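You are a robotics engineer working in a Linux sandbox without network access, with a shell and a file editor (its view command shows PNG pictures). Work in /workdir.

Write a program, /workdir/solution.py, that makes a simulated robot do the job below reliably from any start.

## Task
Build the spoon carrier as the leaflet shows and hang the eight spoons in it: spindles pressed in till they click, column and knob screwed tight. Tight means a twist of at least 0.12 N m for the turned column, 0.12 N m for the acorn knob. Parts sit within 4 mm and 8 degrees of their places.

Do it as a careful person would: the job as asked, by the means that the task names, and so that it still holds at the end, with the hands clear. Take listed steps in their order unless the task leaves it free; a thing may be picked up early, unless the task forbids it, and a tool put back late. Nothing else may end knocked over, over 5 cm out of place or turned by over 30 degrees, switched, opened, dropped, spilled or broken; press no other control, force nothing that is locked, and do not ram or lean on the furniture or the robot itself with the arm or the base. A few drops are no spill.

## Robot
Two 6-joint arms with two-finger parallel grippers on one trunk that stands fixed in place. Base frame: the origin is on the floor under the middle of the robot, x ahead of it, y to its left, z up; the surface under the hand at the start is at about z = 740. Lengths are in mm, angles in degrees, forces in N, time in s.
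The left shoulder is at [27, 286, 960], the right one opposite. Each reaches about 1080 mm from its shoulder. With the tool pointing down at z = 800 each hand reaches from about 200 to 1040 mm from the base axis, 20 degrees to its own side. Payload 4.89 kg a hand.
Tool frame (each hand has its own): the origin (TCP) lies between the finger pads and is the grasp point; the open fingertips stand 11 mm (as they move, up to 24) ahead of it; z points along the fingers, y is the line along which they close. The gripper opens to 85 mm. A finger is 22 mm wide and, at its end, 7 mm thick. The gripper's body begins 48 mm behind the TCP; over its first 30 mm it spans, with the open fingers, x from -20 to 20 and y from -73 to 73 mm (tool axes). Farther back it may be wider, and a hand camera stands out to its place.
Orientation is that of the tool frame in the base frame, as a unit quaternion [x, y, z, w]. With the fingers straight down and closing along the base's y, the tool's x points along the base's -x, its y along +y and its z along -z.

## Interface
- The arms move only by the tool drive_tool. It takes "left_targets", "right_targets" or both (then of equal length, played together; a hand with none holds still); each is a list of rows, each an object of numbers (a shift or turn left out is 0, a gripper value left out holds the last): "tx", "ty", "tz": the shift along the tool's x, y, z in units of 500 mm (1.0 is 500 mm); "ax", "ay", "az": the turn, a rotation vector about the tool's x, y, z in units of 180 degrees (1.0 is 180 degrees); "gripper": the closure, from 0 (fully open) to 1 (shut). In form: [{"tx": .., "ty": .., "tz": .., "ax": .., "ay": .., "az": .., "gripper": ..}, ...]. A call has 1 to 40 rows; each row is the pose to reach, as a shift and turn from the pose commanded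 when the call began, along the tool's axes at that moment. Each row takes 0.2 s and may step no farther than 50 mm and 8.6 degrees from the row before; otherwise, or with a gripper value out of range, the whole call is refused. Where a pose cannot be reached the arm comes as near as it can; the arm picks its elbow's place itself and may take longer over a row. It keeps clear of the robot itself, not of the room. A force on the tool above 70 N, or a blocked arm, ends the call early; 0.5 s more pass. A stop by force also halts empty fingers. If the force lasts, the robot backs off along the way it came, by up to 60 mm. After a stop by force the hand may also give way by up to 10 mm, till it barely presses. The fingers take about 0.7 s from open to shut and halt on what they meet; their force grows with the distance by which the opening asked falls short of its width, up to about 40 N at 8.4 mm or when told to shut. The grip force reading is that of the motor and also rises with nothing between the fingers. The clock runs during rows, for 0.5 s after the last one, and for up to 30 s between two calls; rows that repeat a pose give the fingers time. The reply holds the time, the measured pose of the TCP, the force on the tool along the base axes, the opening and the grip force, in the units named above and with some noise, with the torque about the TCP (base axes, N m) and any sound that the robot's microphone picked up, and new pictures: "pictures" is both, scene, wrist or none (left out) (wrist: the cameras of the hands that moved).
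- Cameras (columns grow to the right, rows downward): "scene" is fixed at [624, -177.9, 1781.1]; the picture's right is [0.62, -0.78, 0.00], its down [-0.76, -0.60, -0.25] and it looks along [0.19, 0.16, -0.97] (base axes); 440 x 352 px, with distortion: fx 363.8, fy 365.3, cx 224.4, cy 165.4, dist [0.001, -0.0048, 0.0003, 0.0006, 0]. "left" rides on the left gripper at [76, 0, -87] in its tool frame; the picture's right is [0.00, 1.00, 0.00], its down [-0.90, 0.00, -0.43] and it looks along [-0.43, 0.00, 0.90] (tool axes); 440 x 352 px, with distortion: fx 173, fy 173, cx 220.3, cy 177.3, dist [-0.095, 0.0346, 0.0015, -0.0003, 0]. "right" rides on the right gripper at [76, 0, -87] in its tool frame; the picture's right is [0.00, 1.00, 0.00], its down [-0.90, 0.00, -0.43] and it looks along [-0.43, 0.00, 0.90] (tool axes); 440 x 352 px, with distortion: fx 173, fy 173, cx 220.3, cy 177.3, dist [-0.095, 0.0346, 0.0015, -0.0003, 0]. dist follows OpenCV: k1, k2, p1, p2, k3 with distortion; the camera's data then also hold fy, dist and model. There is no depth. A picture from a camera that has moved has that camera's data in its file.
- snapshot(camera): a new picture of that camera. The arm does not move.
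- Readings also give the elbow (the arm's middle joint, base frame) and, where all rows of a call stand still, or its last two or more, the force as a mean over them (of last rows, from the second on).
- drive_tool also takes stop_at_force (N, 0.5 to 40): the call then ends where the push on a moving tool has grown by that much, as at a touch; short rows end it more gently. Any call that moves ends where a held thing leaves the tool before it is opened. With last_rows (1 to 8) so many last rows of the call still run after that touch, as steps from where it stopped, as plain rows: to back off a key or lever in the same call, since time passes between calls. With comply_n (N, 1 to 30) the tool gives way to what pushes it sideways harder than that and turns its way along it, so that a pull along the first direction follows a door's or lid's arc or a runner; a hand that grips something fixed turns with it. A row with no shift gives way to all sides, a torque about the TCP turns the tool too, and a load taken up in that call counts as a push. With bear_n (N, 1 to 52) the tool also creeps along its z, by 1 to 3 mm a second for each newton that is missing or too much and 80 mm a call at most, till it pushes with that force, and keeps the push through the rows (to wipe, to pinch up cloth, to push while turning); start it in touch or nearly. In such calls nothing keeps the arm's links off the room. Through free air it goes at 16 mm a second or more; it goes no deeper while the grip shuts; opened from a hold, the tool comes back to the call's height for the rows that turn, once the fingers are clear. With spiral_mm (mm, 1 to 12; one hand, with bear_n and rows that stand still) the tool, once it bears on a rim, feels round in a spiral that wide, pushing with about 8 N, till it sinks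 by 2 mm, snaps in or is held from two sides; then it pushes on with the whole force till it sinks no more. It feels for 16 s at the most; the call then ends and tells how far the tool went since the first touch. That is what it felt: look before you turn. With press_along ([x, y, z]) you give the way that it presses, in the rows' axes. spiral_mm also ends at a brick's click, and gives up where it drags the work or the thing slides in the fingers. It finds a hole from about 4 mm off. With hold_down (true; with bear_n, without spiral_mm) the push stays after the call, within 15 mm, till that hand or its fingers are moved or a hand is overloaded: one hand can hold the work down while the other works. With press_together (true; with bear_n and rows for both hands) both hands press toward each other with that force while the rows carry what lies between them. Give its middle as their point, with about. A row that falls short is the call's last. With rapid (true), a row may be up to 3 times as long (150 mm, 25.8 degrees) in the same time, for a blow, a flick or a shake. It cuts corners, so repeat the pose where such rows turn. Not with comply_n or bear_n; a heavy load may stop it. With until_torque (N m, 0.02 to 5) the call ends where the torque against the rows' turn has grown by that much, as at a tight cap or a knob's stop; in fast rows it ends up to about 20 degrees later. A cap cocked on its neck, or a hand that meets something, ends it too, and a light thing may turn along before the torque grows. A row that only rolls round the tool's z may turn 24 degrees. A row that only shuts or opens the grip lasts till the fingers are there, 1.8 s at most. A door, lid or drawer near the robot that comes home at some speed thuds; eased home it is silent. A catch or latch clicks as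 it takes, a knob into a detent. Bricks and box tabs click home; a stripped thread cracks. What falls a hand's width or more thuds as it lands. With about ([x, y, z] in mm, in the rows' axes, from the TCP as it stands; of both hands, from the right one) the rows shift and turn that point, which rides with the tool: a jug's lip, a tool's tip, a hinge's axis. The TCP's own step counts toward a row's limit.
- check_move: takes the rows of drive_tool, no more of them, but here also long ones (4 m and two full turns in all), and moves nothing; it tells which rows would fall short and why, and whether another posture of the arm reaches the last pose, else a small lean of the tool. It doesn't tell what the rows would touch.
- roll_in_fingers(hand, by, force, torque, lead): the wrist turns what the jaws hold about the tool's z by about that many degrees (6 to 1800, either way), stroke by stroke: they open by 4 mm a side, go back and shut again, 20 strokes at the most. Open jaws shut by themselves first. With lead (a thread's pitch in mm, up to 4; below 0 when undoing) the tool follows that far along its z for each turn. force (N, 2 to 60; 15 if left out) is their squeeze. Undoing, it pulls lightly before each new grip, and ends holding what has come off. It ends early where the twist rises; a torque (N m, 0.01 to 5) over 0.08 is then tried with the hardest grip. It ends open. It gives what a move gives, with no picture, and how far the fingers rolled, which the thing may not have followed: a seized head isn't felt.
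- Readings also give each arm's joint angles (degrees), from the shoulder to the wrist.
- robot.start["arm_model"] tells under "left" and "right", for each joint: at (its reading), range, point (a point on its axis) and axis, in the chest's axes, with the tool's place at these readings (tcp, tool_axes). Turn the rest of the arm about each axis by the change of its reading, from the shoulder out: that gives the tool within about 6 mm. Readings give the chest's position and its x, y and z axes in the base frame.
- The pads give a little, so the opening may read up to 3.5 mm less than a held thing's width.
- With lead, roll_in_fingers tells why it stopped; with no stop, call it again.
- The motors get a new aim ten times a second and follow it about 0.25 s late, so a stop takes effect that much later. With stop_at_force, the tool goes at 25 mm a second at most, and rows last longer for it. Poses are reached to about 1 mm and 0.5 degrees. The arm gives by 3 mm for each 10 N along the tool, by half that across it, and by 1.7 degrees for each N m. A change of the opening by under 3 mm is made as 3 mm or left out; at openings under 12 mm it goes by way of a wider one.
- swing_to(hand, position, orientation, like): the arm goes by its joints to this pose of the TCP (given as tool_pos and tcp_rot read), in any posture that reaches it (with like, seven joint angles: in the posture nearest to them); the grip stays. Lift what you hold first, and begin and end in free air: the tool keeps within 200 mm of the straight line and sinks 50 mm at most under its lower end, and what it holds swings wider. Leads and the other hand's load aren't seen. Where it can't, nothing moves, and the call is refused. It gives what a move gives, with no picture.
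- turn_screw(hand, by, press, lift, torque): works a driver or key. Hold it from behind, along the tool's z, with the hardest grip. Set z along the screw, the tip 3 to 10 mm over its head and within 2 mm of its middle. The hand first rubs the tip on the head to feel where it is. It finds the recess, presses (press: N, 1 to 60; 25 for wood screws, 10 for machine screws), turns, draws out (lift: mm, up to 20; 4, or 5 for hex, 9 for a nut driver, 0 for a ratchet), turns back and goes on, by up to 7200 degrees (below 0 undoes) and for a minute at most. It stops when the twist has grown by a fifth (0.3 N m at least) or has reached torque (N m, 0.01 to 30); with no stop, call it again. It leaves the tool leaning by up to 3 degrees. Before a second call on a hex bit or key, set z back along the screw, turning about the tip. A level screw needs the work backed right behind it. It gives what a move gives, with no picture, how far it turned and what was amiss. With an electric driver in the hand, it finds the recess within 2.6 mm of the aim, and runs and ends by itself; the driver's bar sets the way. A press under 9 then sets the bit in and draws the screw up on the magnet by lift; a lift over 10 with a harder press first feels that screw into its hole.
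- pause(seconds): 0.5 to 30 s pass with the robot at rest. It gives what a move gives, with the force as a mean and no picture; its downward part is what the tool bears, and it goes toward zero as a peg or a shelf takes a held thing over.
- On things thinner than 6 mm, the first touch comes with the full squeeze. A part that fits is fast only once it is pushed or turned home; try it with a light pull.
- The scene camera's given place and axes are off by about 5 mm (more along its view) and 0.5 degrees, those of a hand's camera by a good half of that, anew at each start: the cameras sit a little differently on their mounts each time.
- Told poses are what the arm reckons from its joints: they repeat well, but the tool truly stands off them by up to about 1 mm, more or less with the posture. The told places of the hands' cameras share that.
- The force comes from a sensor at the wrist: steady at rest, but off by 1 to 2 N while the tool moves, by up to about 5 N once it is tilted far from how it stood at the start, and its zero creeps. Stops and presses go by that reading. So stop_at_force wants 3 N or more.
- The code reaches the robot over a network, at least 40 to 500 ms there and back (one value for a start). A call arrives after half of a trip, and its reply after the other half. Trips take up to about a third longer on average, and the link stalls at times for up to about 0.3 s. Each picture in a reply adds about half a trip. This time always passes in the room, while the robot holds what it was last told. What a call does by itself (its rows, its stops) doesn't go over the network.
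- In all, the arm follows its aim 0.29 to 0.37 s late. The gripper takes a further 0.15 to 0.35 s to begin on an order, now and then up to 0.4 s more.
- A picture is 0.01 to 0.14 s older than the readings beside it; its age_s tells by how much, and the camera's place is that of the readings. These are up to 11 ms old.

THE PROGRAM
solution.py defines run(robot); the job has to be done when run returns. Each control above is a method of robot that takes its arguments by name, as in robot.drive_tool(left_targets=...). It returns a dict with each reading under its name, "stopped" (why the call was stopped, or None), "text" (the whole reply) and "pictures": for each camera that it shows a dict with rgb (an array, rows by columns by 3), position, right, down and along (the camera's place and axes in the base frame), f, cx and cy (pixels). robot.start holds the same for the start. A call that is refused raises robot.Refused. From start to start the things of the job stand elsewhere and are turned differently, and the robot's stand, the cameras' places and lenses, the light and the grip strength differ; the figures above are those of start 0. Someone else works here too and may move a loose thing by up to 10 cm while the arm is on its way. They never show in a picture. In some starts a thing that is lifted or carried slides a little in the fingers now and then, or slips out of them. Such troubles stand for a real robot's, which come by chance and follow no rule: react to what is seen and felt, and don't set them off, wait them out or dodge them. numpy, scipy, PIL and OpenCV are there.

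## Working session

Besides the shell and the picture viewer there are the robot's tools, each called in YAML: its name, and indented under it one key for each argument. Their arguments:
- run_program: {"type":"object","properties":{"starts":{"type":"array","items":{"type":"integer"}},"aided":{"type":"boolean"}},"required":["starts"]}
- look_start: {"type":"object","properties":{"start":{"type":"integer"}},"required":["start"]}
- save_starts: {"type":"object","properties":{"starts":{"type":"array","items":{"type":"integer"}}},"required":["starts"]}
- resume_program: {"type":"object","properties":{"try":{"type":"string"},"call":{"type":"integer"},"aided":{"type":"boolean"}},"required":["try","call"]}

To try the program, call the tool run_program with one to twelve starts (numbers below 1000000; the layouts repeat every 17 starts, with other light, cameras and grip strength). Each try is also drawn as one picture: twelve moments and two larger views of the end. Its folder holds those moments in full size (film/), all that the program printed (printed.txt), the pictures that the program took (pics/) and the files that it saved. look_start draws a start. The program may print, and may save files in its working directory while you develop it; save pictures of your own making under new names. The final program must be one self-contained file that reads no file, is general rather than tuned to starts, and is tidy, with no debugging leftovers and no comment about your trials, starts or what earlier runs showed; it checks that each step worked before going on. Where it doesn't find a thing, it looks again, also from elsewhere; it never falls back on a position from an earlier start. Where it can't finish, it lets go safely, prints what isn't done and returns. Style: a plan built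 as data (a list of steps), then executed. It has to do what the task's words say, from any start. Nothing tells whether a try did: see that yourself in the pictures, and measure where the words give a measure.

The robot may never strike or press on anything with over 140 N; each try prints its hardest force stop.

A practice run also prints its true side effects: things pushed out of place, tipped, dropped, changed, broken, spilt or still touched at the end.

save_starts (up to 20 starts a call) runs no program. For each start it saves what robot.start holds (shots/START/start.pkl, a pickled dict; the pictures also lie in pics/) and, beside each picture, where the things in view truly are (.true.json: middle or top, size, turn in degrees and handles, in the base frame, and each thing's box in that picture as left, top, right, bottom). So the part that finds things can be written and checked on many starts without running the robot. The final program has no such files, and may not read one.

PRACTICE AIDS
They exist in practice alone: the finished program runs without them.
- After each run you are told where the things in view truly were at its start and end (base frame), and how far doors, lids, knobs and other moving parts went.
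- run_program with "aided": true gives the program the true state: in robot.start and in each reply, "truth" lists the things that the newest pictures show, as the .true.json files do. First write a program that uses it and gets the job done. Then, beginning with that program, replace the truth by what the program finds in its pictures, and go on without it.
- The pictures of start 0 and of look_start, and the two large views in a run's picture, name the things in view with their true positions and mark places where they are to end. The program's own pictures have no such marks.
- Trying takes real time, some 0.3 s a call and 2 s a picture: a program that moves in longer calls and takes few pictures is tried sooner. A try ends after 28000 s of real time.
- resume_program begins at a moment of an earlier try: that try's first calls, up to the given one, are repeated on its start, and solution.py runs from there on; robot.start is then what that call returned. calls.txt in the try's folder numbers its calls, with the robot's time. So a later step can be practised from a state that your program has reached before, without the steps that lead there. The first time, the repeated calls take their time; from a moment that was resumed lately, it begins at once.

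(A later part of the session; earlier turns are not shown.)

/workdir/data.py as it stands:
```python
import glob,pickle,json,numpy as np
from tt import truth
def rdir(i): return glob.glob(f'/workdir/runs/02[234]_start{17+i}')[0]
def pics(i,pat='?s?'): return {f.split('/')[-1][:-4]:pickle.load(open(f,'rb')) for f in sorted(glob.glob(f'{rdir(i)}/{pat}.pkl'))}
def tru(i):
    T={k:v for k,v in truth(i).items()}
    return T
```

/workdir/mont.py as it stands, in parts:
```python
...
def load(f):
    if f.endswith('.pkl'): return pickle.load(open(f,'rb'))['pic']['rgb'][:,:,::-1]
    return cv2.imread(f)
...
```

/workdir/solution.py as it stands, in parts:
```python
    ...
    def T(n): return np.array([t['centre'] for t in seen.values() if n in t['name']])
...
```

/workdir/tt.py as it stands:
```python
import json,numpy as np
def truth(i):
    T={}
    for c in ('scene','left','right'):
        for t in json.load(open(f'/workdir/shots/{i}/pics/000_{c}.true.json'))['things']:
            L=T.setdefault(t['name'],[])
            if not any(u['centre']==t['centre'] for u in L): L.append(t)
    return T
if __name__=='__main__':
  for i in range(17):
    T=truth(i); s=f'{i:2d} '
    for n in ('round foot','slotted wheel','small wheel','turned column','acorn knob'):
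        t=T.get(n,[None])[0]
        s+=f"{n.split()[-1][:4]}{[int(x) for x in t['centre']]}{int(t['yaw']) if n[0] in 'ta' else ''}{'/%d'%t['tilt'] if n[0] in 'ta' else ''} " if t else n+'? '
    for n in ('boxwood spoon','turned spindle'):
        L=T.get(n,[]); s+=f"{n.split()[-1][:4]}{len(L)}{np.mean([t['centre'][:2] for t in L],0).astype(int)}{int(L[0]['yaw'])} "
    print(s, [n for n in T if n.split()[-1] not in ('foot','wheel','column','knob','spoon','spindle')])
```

View /workdir/tmp/m.png

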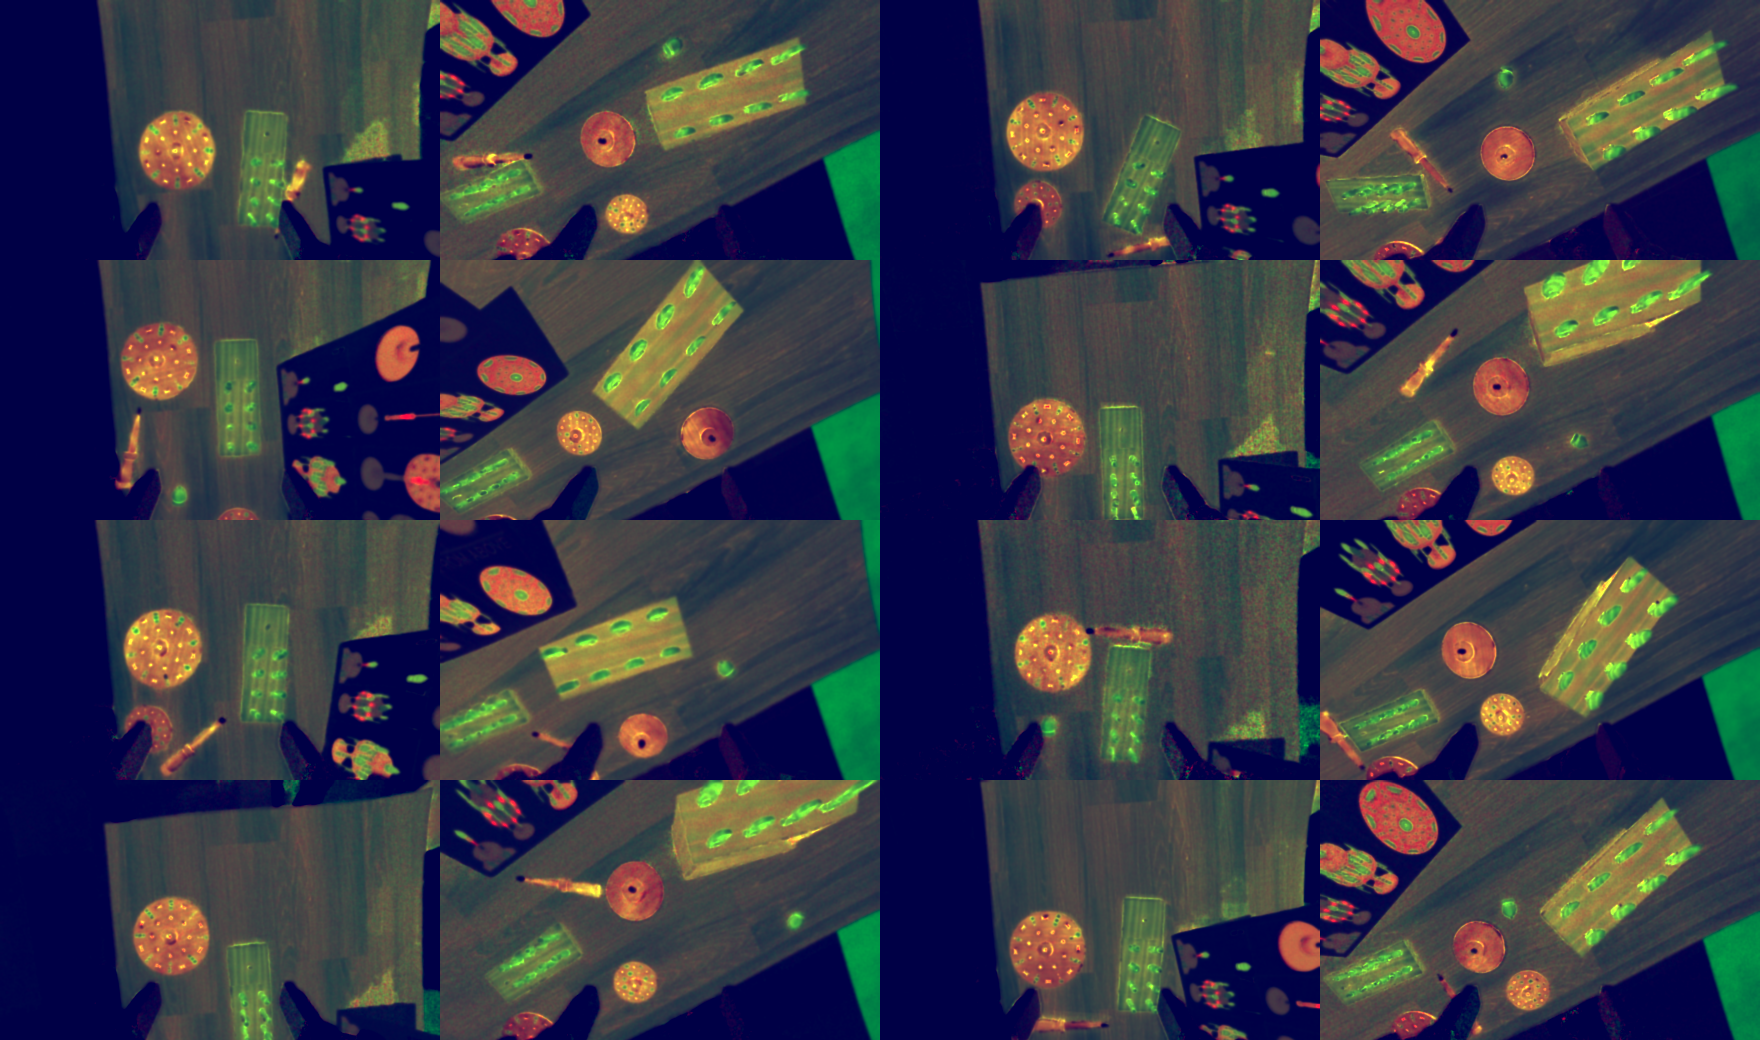

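```bash
mkdir -p /workdir/src; cd /workdir; cat > src/a_base.py <<'E'
"""Builds the spoon carrier from its leaflet and hangs the eight spoons in it.

Lengths are in mm, angles in degrees, forces in N. A pose is a 4 x 4 matrix, and
the geometry functions take stacks of poses as well. Each part has its origin at
the middle of its lower end and its z along its axis.
"""
import itertools
from dataclasses import dataclass, field

import cv2
import numpy as np
from scipy.optimize import least_squares
from scipy.spatial.transform import Rotation

TABLE = 740.0
HANDS = {"left": 1.0, "right": -1.0}
X, Y, Z = np.eye(3)
RANDOM = np.random.default_rng(0)


class Trouble(Exception):
    """An attempt went wrong; the step may be tried again."""


# ---------------------------------------------------------------- poses

def norm(v):
    return np.linalg.norm(v, axis=-1)


def unit(v):
    return v / np.maximum(norm(v), 1e-9)[..., None]


def dot(a, b):
    return (a * b).sum(-1)


def pose(place=(0, 0, 0), axes=np.eye(3)):
    place, axes = np.asarray(place, float), np.asarray(axes, float)
    out = np.zeros(np.broadcast_shapes(place.shape[:-1], axes.shape[:-2]) + (4, 4))
    out[..., :3, :3], out[..., :3, 3], out[..., 3, 3] = axes, place, 1
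    return out


def spin(vector):
    """The pose turned by a rotation vector."""
    vector = np.asarray(vector, float)
    axes = Rotation.from_rotvec(np.radians(vector).reshape(-1, 3)).as_matrix()
    return pose(axes=axes.reshape(vector.shape[:-1] + (3, 3)))


def turn(axis, angle):
    return spin(np.multiply.outer(angle, axis))


def shift(axis, length):
    return pose(np.multiply.outer(length, axis))


def inverse(T):
    axes = np.swapaxes(T[..., :3, :3], -1, -2)
    return pose(-(axes @ T[..., :3, 3:])[..., 0], axes)


def at(T):
    return T[..., :3, 3]


def apply(T, points):
    return points @ np.swapaxes(T[..., :3, :3], -1, -2) + T[..., None, :3, 3]


def rotation_vector(T):
    vector = Rotation.from_matrix(T[..., :3, :3].reshape(-1, 3, 3)).as_rotvec(degrees=True)
    return vector.reshape(T.shape[:-2] + (3,))


def bearing(v):
    return np.degrees(np.arctan2(v[..., 1], v[..., 0]))


def slant(v):
    """The angle between a unit vector and the vertical."""
    return np.degrees(np.arccos(np.clip(v[..., 2], -1, 1)))


def wrap(angle, period=360):
    return (angle + period / 2) % period - period / 2


def grid(*ranges):
    """All combinations of the given values, one array for each range."""
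    return [a.ravel() for a in np.meshgrid(*ranges, indexing="ij")]


def ring(radius, height, count=24, start=0.0):
    a = np.radians(start + np.arange(count) * 360 / count)
    return np.stack([radius * np.cos(a), radius * np.sin(a), np.full(count, float(height))], -1)


DOWN = turn(Y, 180)
E
cat > src/c_view.py <<'E'


# ---------------------------------------------------------------- pictures

AREA = (560.0, 1240.0, -720.0, 780.0)


def blur(image, sigma):
    return cv2.GaussianBlur(image, (0, 0), sigma) if sigma > 0.3 else image


def lookup(image, uv):
    """The image's values at pixel positions of any shape; zero outside."""
    flat = np.ascontiguousarray(uv, np.float32).reshape(-1, uv.shape[-2], 2)
    values = cv2.remap(image, flat, None, cv2.INTER_LINEAR)
    return values.reshape(uv.shape[:-1] + image.shape[2:])


def plane(area, height, cell):
    """The points of a level raster: rows along x, columns along y."""
    x, y = np.meshgrid(np.arange(*area[:2], cell), np.arange(*area[2:], cell), indexing="ij")
    return np.stack([x, y, np.full_like(x, height)], -1)


class View:
    """One picture of a hand camera, as maps of how much each pixel looks like a material."""

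    def __init__(self, picture, tool, gap, trim=np.zeros(6), table_colour=None):
        self.picture, self.tool = picture, tool
        self.rgb = picture["rgb"].astype(np.float32)
        self.set_trim(np.zeros(6))
        self.open = 1 - self.silhouette([apply(tool, piece) for piece in finger_pieces(gap)], 1)
        self.open = cv2.erode(self.open, np.ones((7, 7))).astype(np.float32)
        self.set_trim(trim)
        if table_colour is None:
            uv = self.project(plane((650, 1000, -600, 650), TABLE, 15))
            seen = lookup(self.rgb, uv)[lookup(self.open, uv) > 0.9]
            table_colour = np.median(seen / seen.mean(1, keepdims=True).clip(1), 0)
        self.table_colour = table_colour
        even = self.rgb / table_colour.astype(np.float32)
        grey = even.mean(2)
        light = blur(grey * self.open, 5) / (blur(self.open, 5) + 1e-3) + 10
        red, yellow = (even[..., 0] - even[..., 1]) / light, (even[..., 1] - even[..., 2]) / light
        bright = grey / light - 1
        self.red, self.yellow, self.grey = red, yellow, grey
        self.maps = {
            "walnut": np.clip((red - 0.6 * yellow) / 0.17, -0.3, 1),
            "boxwood": np.clip((yellow - 0.8 * np.abs(red)) / 0.25, -0.3, 1),
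            "pine": np.clip((yellow - 0.5 * red + 0.15 * bright) / 0.13, -0.3, 1),
            "cherry": np.clip((red + yellow) / 0.3, -0.3, 1),
            "paper": np.clip(-(red + yellow) / 0.3, 0, 1),
            "table": 1 - np.clip(np.hypot(blur(red, 1), blur(yellow, 1)) / 0.07 - 1.2, 0, 1),
        }

    def set_trim(self, trim):
        """Corrects the camera's told pose by a shift and a turn in its own axes."""
        told = pose(self.picture["position"],
                    np.transpose([self.picture[k] for k in ("right", "down", "along")]))
        self.camera = told @ pose(trim[:3]) @ spin(trim[3:])
        self.eye = at(self.camera)

    def project(self, points):
        p = self.picture
        q = (points - self.eye) @ self.camera[:3, :3]
        depth = np.maximum(q[..., 2], 0.4 * np.hypot(q[..., 0], q[..., 1]) + 1e-6)
        x, y = q[..., 0] / depth, q[..., 1] / depth
        r2 = x * x + y * y
        k1, k2, p1, p2, k3 = p["dist"]
        gain = np.maximum(1 + r2 * (k1 + r2 * (k2 + r2 * k3)), 0.7)
        return np.stack([p["cx"] + p["f"] * (x * gain + 2 * p1 * x * y + p2 * (r2 + 2 * x * x)),
                         p["cy"] + p["fy"] * (y * gain + 2 * p2 * x * y + p1 * (r2 + 2 * y * y))], -1)

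    def silhouette(self, pieces, zoom):
        mask = np.zeros(np.multiply(self.rgb.shape[:2], zoom), np.uint8)
        for piece in pieces:
            corners = ((self.project(piece) + 0.5) * zoom - 0.5) * 16
            cv2.fillConvexPoly(mask, cv2.convexHull(corners.round().astype(np.int32)), 1, shift=4)
        return mask


def calibrate(views):
    """Finds how a hand camera sits on its mount: the table's grain must coincide in all its views."""
    cell, tile, search = 2.0, 32, 8
    raster = plane(AREA, TABLE, cell)
    trim = np.zeros(6)
    for _ in range(2):
        grains = []
        for view in views:
            view.set_trim(trim)
            uv = view.project(raster)
            steep = unit(view.eye - raster)[..., 2] > 0.62
            bare = (lookup(view.maps["table"] * view.open, uv) > 0.7) & steep
            bare = cv2.erode(bare.astype(np.float32), np.ones((5, 5)))
            shade = np.log(lookup(view.grey, uv) + 10)
            grain = blur(shade, 0.9) - blur(shade * bare, 3.5) / (blur(bare, 3.5) + 1e-4)
            grains.append((np.tanh(grain / 0.04) * bare, bare))
        matches = []
        corners = grid(*[np.arange(search, n - tile - search, tile * 3 // 4) for n in raster.shape[:2]])
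        for (a, b), (i, j) in itertools.product(itertools.combinations(range(len(views)), 2), zip(*corners)):
            patch = np.s_[i:i + tile, j:j + tile]
            if (grains[a][1][patch] * grains[b][1][patch]).mean() < 0.6:
                continue
            around = grains[b][0][i - search:i + tile + search, j - search:j + tile + search]
            likeness = cv2.matchTemplate(around, grains[a][0][patch], cv2.TM_CCOEFF_NORMED)
            _, best, _, (col, row) = cv2.minMaxLoc(likeness)
            if best < 0.5 or not (0 < row < 2 * search and 0 < col < 2 * search):
                continue
            c = likeness[row - 1:row + 2, col - 1:col + 2]
            cross = (c[0, 2] + c[2, 0] - c[0, 0] - c[2, 2]) / 4
            curve = np.array([[2 * best - c[0, 1] - c[2, 1], cross], [cross, 2 * best - c[1, 0] - c[1, 2]]])
            if np.linalg.eigvalsh(curve)[0] < 0.005:
                continue
            offset = np.linalg.solve(curve, [(c[2, 1] - c[0, 1]) / 2, (c[1, 2] - c[1, 0]) / 2])
            middle = raster[i + tile // 2, j + tile // 2]
            other = middle + np.append(offset + [row - search, col - search], 0) * cell
            matches.append((a, b, middle, other, np.linalg.cholesky(curve / (1.1 - best)).T))
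        if len(matches) < 25:
            raise Trouble("too little of the table was seen to calibrate a camera")
        first, second, here, there, weight = map(np.array, zip(*matches))
        cameras = np.array([view.camera for view in views])
        told = cameras @ inverse(pose(trim[:3]) @ spin(trim[3:]))
        rays = [apply(inverse(cameras[k]), p[:, None])[:, 0] for k, p in ((first, here), (second, there))]

        def mismatch(guess):
            ends = []
            for k, ray in zip((first, second), rays):
                camera = (told @ pose(guess[:3]) @ spin(guess[3:]))[k]
                way = (camera[:, :3, :3] @ ray[..., None])[..., 0]
                ends.append(at(camera) + way * ((TABLE - at(camera)[:, 2]) / way[:, 2])[:, None])
            return np.r_[(weight @ (ends[0] - ends[1])[:, :2, None]).ravel(), guess * ([0.1] * 3 + [1] * 3)]

        solved = least_squares(mismatch, trim, loss="cauchy", f_scale=0.5)
        trim = solved.x
    for view in views:
        view.set_trim(trim)
    calibrate.info = (len(matches), np.median(np.abs(solved.fun)))
    return trim
E
cat > src/b_robot.py <<'E'


# ---------------------------------------------------------------- the robot's build

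CAMERA = np.array([76.0, 0.0, -87.0])
JOINT_LOW = np.array([-165, -90, 8, -60, 12, -172.0])
JOINT_HIGH = np.array([165, 108, 158, 268, 165, 172.0])


def fingertip(gap):
    """How far the fingertips stand ahead of the TCP."""
    return np.sqrt(57.5 ** 2 - (gap / 2 - 5.5) ** 2) - 33


def corners(xs, ys, zs):
    return np.stack(grid(xs, ys, zs), -1).astype(float)


def finger_pieces(gap):
    """Convex pieces that cover the gripper as its own camera sees it."""
    tip, half = fingertip(gap), gap / 2
    pad = corners([-11, 11], [half, half + 8], [tip, tip - 38])
    heel = corners([-14, 14], [half + 1, half + 25], [tip - 38, tip - 50])
    links = np.r_[heel, corners([-20, 20], [4, 75], [-62])]
    finger = [pad, np.r_[pad[1::2], heel, corners([-8, 8], [half + 13], [tip - 15])], links]
    return finger + [piece * [1, -1, 1] for piece in finger] + [corners([-20, 20], [-45, 45], [-46, -62])]
E
cat > build.sh <<'E'
cd /workdir; cat src/[a-z]_*.py > sol.py
E
sh build.sh; cat > t1.py <<'E'
from sol import *
from data import *
import time
np.set_printoptions(precision=2,suppress=True,linewidth=150)
def mkview(d,h,**kw):
    s=d['state'];return View(d['pic'],pose(s[h+'_tool_pos'],Rotation.from_quat(s[h+'_tcp_rot']).as_matrix()),s[h+'_finger_gap'],**kw)
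if __name__=='__main__':
    out={}
    for i in range(17):
        for h in HANDS:
            V=[mkview(d,h) for d in pics(i,h[0]+'s?').values()]
            t=time.time();tr=calibrate(V);t=time.time()-t
            out[i,h]=tr
            print(i,h[0],tr,calibrate.info[0],round(calibrate.info[1],2),'alt',calibrate(V[:3])-tr,f'{t:.1f}s',np.ptp([v.table_colour for v in V],axis=0))
    pickle.dump(out,open('tmp/trims.pkl','wb'))
    ims=[]
    for f,h in (('022_start17/ls0','left'),('021_start4/d1','right'),('015_start4/q0','left'),('019_start4/w1','left')):
        v=mkview(pickle.load(open(f'runs/{f}.pkl','rb')),h);im=v.picture['rgb'][...,::-1].copy()
        cv2.drawContours(im,cv2.findContours((v.open<.5).astype(np.uint8),1,1)[0],-1,(0,0,255));ims.append(im)
    cv2.imwrite('tmp/m.png',np.hstack(ims))
E
python3 t1.py
```

```text
0 l [ 1.36 -0.06 -4.38 -0.37 -0.03 -0.11] 235 0.27 alt [ 0.12  1.26 -1.35  0.16  0.05 -0.  ] 0.4s [0.01 0.   0.01]
0 r [ 3.93  1.35 -3.02  0.02  0.04 -0.17] 185 0.23 alt [ 0.2  -1.25  2.28 -0.16  0.05 -0.11] 0.4s [0.04 0.01 0.03]
1 l [-0.7   1.05  2.   -0.12 -0.01 -0.07] 193 0.2 alt [ 0.23  0.26 -0.97  0.03  0.   -0.02] 0.4s [0.02 0.   0.02]
1 r [-1.6   1.85 -0.93  0.07 -0.17 -0.07] 188 0.18 alt [-0.17  0.44 -0.05  0.05  0.02 -0.02] 0.4s [0.03 0.01 0.03]
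2 l [ 0.36 -2.22 -1.55 -0.18  0.09  0.1 ] 226 0.23 alt [-0.31 -0.65  0.86 -0.09  0.01  0.04] 0.4s [0.02 0.   0.01]
2 r [ 1.43  0.54  2.5   0.05 -0.14 -0.35] 218 0.15 alt [-0.28 -0.21  0.03 -0.03  0.04 -0.01] 0.4s [0.04 0.01 0.03]
3 l [-0.21  0.1   1.26 -0.07  0.03 -0.04] 207 0.18 alt [-0.01  0.18 -0.35  0.02  0.01  0.01] 0.3s [0.   0.   0.01]
3 r [ 1.77 -0.53 -1.41 -0.09  0.05 -0.2 ] 242 0.14 alt [-0.17 -0.15 -0.29 -0.03  0.01 -0.  ] 0.4s [0.03 0.   0.03]
4 l [ 4.03  4.22  7.49 -0.23  0.05 -0.03] 170 0.27 alt [ 0.41  0.52 -0.86  0.05 -0.02  0.04] 0.4s [0.01 0.   0.01]
4 r [ 1.38  3.33 -6.36  0.45 -0.22  0.38] 246 0.21 alt [-0.45 -0.3  -0.05 -0.06  0.06 -0.02] 0.4s [0.07 0.01 0.05]
5 l [-0.77  1.97 -2.85  0.07  0.34 -0.  ] 212 0.21 alt [ 0.41  0.11 -0.75 -0.   -0.03 -0.  ] 0.4s [0.01 0.   0.01]
5 r [ 2.63  2.04 -3.75 -0.02  0.21  0.1 ] 166 0.15 alt [-0.23 -0.21  0.12 -0.03  0.04 -0.02] 0.4s [0.06 0.01 0.04]
6 l [ 1.46  3.11 -2.25  0.09 -0.31 -0.21] 247 0.22 alt [-0.05  0.31 -0.3   0.04  0.02  0.01] 0.4s [0.01 0.   0.01]
6 r [ 1.54  1.36 -0.93  0.19  0.04  0.3 ] 257 0.2 alt [-0.1   0.43 -0.3   0.04  0.01 -0.05] 0.4s [0.01 0.   0.01]
7 l [ 2.1  -1.99 -3.29  0.18 -0.1  -0.09] 205 0.27 alt [ 0.49  0.25 -0.54  0.01 -0.04  0.02] 0.4s [0.01 0.   0.  ]
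7 r [ 1.56  1.14 -2.99  0.14 -0.05 -0.24] 180 0.17 alt [-0.27 -0.07  0.16 -0.02  0.04 -0.04] 0.4s [0.04 0.01 0.03]
8 l [-0.36 -0.13 -0.17  0.03 -0.07  0.37] 230 0.22 alt [ 0.48 -0.44 -0.02 -0.07 -0.06  0.01] 0.4s [0.01 0.   0.01]
8 r [ 4.65  0.14 -3.26  0.06  0.06  0.13] 199 0.18 alt [-0.59 -0.17  0.02 -0.04  0.08 -0.04] 0.4s [0.03 0.01 0.02]
9 l [ 2.43  0.04  2.27  0.23 -0.3   0.21] 209 0.25 alt [-0.35  0.45 -0.53  0.06  0.07 -0.02] 0.4s [0.01 0.01 0.01]
9 r [-1.4   0.4   5.35 -0.   -0.01 -0.24] 174 0.16 alt [-0.26 -0.33  0.49 -0.04  0.06  0.02] 0.4s [0.06 0.01 0.05]
10 l [-0.14  0.16  0.61 -0.11  0.25  0.03] 224 0.2 alt [-0.11  0.01  0.06  0.    0.01  0.01] 0.4s [0.01 0.   0.  ]
10 r [ 0.67 -0.74 -1.19 -0.04  0.1   0.03] 225 0.19 alt [-0.08 -0.4   0.93 -0.06  0.05 -0.05] 0.4s [0.04 0.01 0.03]
11 l [-0.23 -2.5  -6.36  0.18 -0.    0.02] 245 0.23 alt [ 0.18 -0.11  0.16 -0.02 -0.03  0.02] 0.4s [0.01 0.   0.01]
11 r [-0.32 -1.45 -2.55 -0.18 -0.11  0.08] 218 0.2 alt [-0.31  0.21  0.27  0.01  0.05 -0.09] 0.4s [0.02 0.   0.02]
12 l [2.96 0.02 1.57 0.06 0.29 0.15] 192 0.17 alt [ 0.27 -0.28  0.46 -0.05 -0.05  0.04] 0.3s [0.02 0.01 0.01]
12 r [ 1.3   4.8  -0.32  0.2  -0.2   0.02] 203 0.17 alt [-0.64 -0.01  0.1  -0.02  0.09 -0.05] 0.4s [0.05 0.01 0.04]
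13 l [ 2.14  0.9  -3.55 -0.25  0.01  0.03] 196 0.28 alt [-0.17  0.22 -0.57  0.03  0.05  0.  ] 0.4s [0.02 0.   0.01]
13 r [ 0.24 -1.42  2.03  0.11  0.13  0.35] 194 0.18 alt [-0.08 -0.09  0.6  -0.01  0.03 -0.01] 0.4s [0.06 0.01 0.05]
14 l [-0.34 -2.38  0.34 -0.03 -0.37  0.01] 204 0.23 alt [-0.08  0.42 -0.61  0.06  0.03 -0.01] 0.4s [0.01 0.   0.01]
14 r [ 0.06 -0.1   1.32  0.    0.01  0.1 ] 222 0.15 alt [ 0.12 -0.19  0.23 -0.02 -0.    0.  ] 0.4s [0.04 0.01 0.03]
15 l [ 1.05  1.62  2.78  0.12 -0.34  0.03] 210 0.23 alt [ 0.3   0.25 -0.72  0.01 -0.02  0.03] 0.4s [0.01 0.   0.01]
15 r [-1.17  3.47  0.55 -0.3   0.18 -0.23] 229 0.18 alt [ 0.14 -0.27  0.47 -0.03  0.   -0.  ] 0.4s [0.06 0.01 0.04]
16 l [ 0.7  -1.69 -0.94 -0.02  0.18 -0.33] 250 0.19 alt [ 0.04 -0.1   0.36 -0.02 -0.01  0.04] 0.4s [0.03 0.   0.02]
16 r [ 1.59 -0.55  7.16 -0.17 -0.15 -0.24] 186 0.19 alt [ 0.03  0.7  -0.88  0.11 -0.03  0.08] 0.3s [0.01 0.   0.01]
```

View /workdir/tmp/m.png

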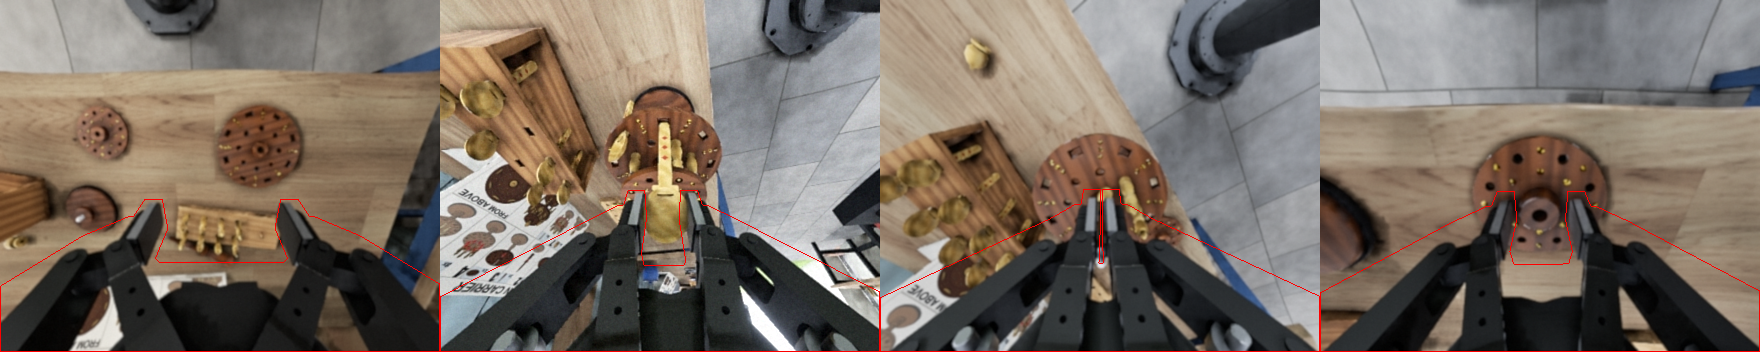

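```bash
cd /workdir; python3 - <<'E'
s=open('src/c_view.py').read()
a=s.index("    def __init__(self, picture");b=s.index("        even = self.rgb")
s=s[:a]+'''    def __init__(self, picture, tool, gap, trim=np.zeros(6), table_colour=None):
        self.picture, self.tool = picture, tool
        self.rgb = picture["rgb"].astype(np.float32)
        self.set_trim(trim)
        fingers = self.silhouette([apply(tool, piece) for piece in finger_pieces(gap)])
        self.open = 1 - cv2.dilate(fingers, np.ones((5, 5) if trim.any() else (13, 13)))
        uv = self.project(plane((640, 1080, -650, 700), TABLE, 10))
        seen = lookup(self.rgb, uv)[lookup(self.open, uv) > 0.9]
        seen = seen / seen.mean(1, keepdims=True).clip(1)
        if table_colour is None:
            table_colour = np.median(seen, 0)
        for _ in range(8):
            alike = seen[norm(seen - table_colour) < 0.06]
            table_colour = np.median(alike, 0) if len(alike) > 30 else table_colour
        self.table_colour = table_colour
'''+s[b:]
s=s.replace('''        self.red, self.yellow, self.grey = red, yellow, grey
''','''        self.grey = grey
''')
s=s.replace('''            "table":''','''            "brass": np.clip((blur(yellow - 0.5 * red, 0.8) - blur(yellow - 0.5 * red, 3.5)) / 0.12, -0.3, 1.5),
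            "table":''')
s=s.replace("def silhouette(self, pieces, zoom):","def silhouette(self, pieces, zoom=1):").replace("np.zeros(np.multiply(self.rgb.shape[:2], zoom), np.uint8)","np.zeros(np.multiply(self.rgb.shape[:2], zoom), np.float32)")
s=s.replace('''        return mask

''','''        return mask

    def outline(self, pieces):
        """Samples of a body's outline: the body's point, the pixels from it to the edge, the edge's normal."""
        zoom = 3
        mask = self.silhouette(pieces, zoom).astype(np.uint8)
        points, pixels, normals = np.concatenate(pieces), [np.zeros((0, 2))], [np.zeros((0, 2))]
        loops = [c[:, 0] for c in cv2.findContours(mask, cv2.RETR_EXTERNAL, cv2.CHAIN_APPROX_NONE)[0]]
        stride = max(3, sum(map(len, loops)) // 140)
        for loop in loops:
            along = unit(np.roll(loop, -4, 0) - np.roll(loop, 4, 0))[::stride]
            pixels.append((loop[::stride] + 0.5) / zoom - 0.5)
            normals.append(along[:, ::-1] * [-1, 1])
        pixels, normals = np.concatenate(pixels), np.concatenate(normals)
        projected = self.project(points)
        nearest = cKDTree(projected).query(pixels)[1]
        return points[nearest], pixels - projected[nearest], normals

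''',1)
open('src/c_view.py','w').write(s)
s=open('src/a_base.py').read()
s=s.replace("from scipy.spatial.transform","from scipy.spatial import cKDTree\nfrom scipy.spatial.transform")
open('src/a_base.py','w').write(s)
s=open('src/b_robot.py').read()
s=s.replace("[half + 1, half + 25], [tip - 38, tip - 50]","[half + 1, half + 22], [tip - 41, tip - 50]").replace("corners([-20, 20], [4, 75], [-62])","corners([-14, 14], [4, 70], [-62])").replace("[half + 13], [tip - 15]","[half + 12], [tip - 15]").replace("[-46, -62]","[-52, -62]")
open('src/b_robot.py','w').write(s)
E
cat > src/e_fit.py <<'E'


# ---------------------------------------------------------------- finding and measuring

def fit(layers, start, views, spread, about=None, firmness=0.004):
    """Moves a model till its outlines and studs lie on the pictures; returns its pose and a score.

    spread holds the uncertainty of the three shifts and three turns in the frame about.
    """
    about = pose(at(start)) if about is None else about
    spread = np.array(spread, float)
    free = spread > 0
    mean, cover = np.zeros(free.sum()), np.eye(free.sum())

    def poses(guesses):
        full = np.zeros((len(guesses), 6))
        full[:, free] = guesses * spread[free]
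        return about @ pose(full[:, :3]) @ spin(full[:, 3:]) @ inverse(about) @ start

    for sigma, reach in ((2.2, 2.4), (1.2, 1.5), (0.7, 1.1)):
        now, probes = poses(mean[None])[0], []
        for view, layer in itertools.product(views, layers):
            if layer.pieces:
                points, offsets, normals = view.outline([apply(now, piece) for piece in layer.pieces])
            else:
                points, offsets, normals = apply(now, layer.spots), np.zeros((len(layer.spots), 2)), None
            seen = lookup(view.open, (view.project(points) + offsets)[None])[0] > 0.9 if len(points) else []
            if np.sum(seen) >= 4:
                probes.append((view, blur(view.maps[layer.material], sigma if layer.pieces else sigma - 0.6),
                               apply(inverse(now), points[seen]), offsets[seen],
                               None if normals is None else normals[seen] * reach,
                               layer.weight * np.mean(seen)))
        if not probes:
            return start, 0.0

        def score(guesses):
            total, candidates = 0, poses(guesses)
            for view, image, points, offsets, across, weight in probes:
                uv = view.project(apply(candidates, points)) + offsets
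                value = lookup(image, uv) if across is None else lookup(image, uv - across) - lookup(image, uv + across)
                total = total + weight * value.mean(1)
            return total / sum(probe[-1] for probe in probes)

        for _ in range(6):
            guesses = RANDOM.multivariate_normal(mean, cover, 50 * len(mean))
            best = guesses[np.argsort(firmness * dot(guesses, guesses) - score(guesses))[:6 * len(mean)]]
            cover = 0.3 * cover + 0.7 * (best - mean).T @ (best - mean) / len(best)
            mean = best.mean(0)
        cover = 2 * cover + 0.002 * np.eye(len(mean))
    return poses(mean[None])[0], float(score(mean[None])[0])
E
cat > src/d_parts.py <<'E'


# ---------------------------------------------------------------- the things

@dataclass
class Layer:
    """What is seen of one material: the outline of convex pieces, or small spots."""
    material: str
    pieces: list = field(default_factory=list)
    spots: np.ndarray = None
    weight: float = 1.0


def lathe(*profile):
    """The convex pieces of a turned body from its (height, radius) pairs."""
    count = int(max(16, 0.7 * max(r for _, r in profile)))
    return [np.concatenate([ring(r, s, count) for s, r in np.linspace(a, b, 2 + int(abs(b[0] - a[0]) / 12))])
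            for a, b in zip(profile, profile[1:])]


def slab(xs, ys, zs):
    """A box as one convex piece, with points along its edges."""
    limits = (xs, ys, zs)
    return [np.concatenate([corners(*[np.linspace(*r, 2 + int((r[1] - r[0]) / 10)) if i == k else r
                                      for i, r in enumerate(limits)]) for k in range(3)])]
E
sh build.sh; cat > dims.py <<'E'
from t1 import *
import sys
from scipy.optimize import minimize
def views(i):
    out={}
    for h in HANDS:
        D=pics(i,h[0]+'*')
        V=[mkview(d,h) for n,d in D.items()]
        tr=calibrate(V); col=np.median([v.table_colour for v in V],0)
        for n,d in D.items(): out[n]=mkview(d,h,trim=tr,table_colour=col)
        out[h]=tr,col
    return out
def cache(i):
    T=pickle.load(open('/workdir/tmp/trims2.pkl','rb'))
    return {n:mkview(d,h,trim=T[i,h][0],table_colour=T[i,h][1]) for h in HANDS for n,d in pics(i,h[0]+'*').items()}
def draw(v,layers,T,half=70,k=3):
    im=cv2.resize(v.picture['rgb'][...,::-1],None,fx=k,fy=k,interpolation=cv2.INTER_CUBIC);al=[]
    for L in layers:
        if L.pieces: P,o,n=v.outline([apply(T,p) for p in L.pieces]);uv=v.project(P)+o
        else: uv=v.project(apply(T,L.spots))
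        al.append(uv)
        for u in ((uv+.5)*k-.5).round().astype(int): cv2.circle(im,tuple(map(int,u)),1,(255,255,0) if L.pieces else (255,0,0),-1)
    al=np.concatenate(al);c=((al.min(0)+al.max(0))/2*k).astype(int) if len(al) else np.array([220,176])*k
    im=np.pad(im,((half*k,)*2,(half*k,)*2,(0,0)));return im[c[1]:c[1]+2*half*k,c[0]:c[0]+2*half*k]
def sheet(ims,cols):
    ims=list(ims)
    while len(ims)%cols: ims.append(ims[0]*0)
    cv2.imwrite('/workdir/tmp/m.png',np.vstack([np.hstack(ims[i:i+cols]) for i in range(0,len(ims),cols)]))
if __name__=='__main__':
    T={};old=pickle.load(open('tmp/trims.pkl','rb'))
    for i in range(17):
        v=views(i)
        for h in HANDS: T[i,h]=v[h]
    print(np.std([T[k][0]-old[k] for k in T],0),np.mean([T[k][0] for k in T],0))
    pickle.dump(T,open('tmp/trims2.pkl','wb'))
E
python3 dims.py; cat > t2.py <<'E'
from dims import *
def place(T,n,k=0): t=T[n][k];return pose([*t['centre'][:2],740])@turn(Z,t['yaw'])
def rackpose(T): return pose([*np.mean([t['centre'][:2] for t in T['boxwood spoon']],0),740])@turn(Z,T['boxwood spoon'][0]['yaw'])
def blockpose(T): return pose([*np.mean([t['centre'][:2] for t in T['turned spindle']],0),740])@turn(Z,T['turned spindle'][0]['yaw'])@pose([19,21,0])
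if __name__=='__main__':
  ims=[]
  def ortho(v,T,z,hx,hy,res):
    P=apply(T,plane((-hy,hy,-hx,hx),z,res)[...,[1,0,2]].reshape(-1,3)).reshape(int(2*hy/res),-1,3)
    im=lookup(v.rgb,v.project(P))[...,::-1].astype(np.uint8).copy();ov=im.copy()
    for x in range(-200,200,20):
        cv2.line(ov,(int((x+hx)/res),0),(int((x+hx)/res),999),(255,255,0 if x else 255));cv2.line(ov,(0,int((x+hy)/res)),(1999,int((x+hy)/res)),(255,255,0 if x else 255))
    return cv2.addWeighted(im,.8,ov,.2,0)
  for i in (3,10):
    V=cache(i);T=tru(i)
    ims+=[ortho(V['l_spindle0'],blockpose(T),15,180,70,.4),ortho(V['r_spoon0'],rackpose(T),108,180,70,.4)]
    ims+=[np.hstack([ortho(V['l_slotted0'],place(T,'slotted wheel'),10,90,70,.4),ortho(V['l_small0'],place(T,'small wheel'),10,90,70,.4)]),np.hstack([ortho(V[k],place(T,'round foot'),z,90,70,.4) for k,z in zip([k for k in V if 'foot' in k],(15,15))])]
  sheet(ims,2)
E
python3 t2.py
```

```text
[0.25 0.34 0.69 0.05 0.03 0.07] [ 0.69  0.14 -0.76 -0.05  0.03 -0.04]
```

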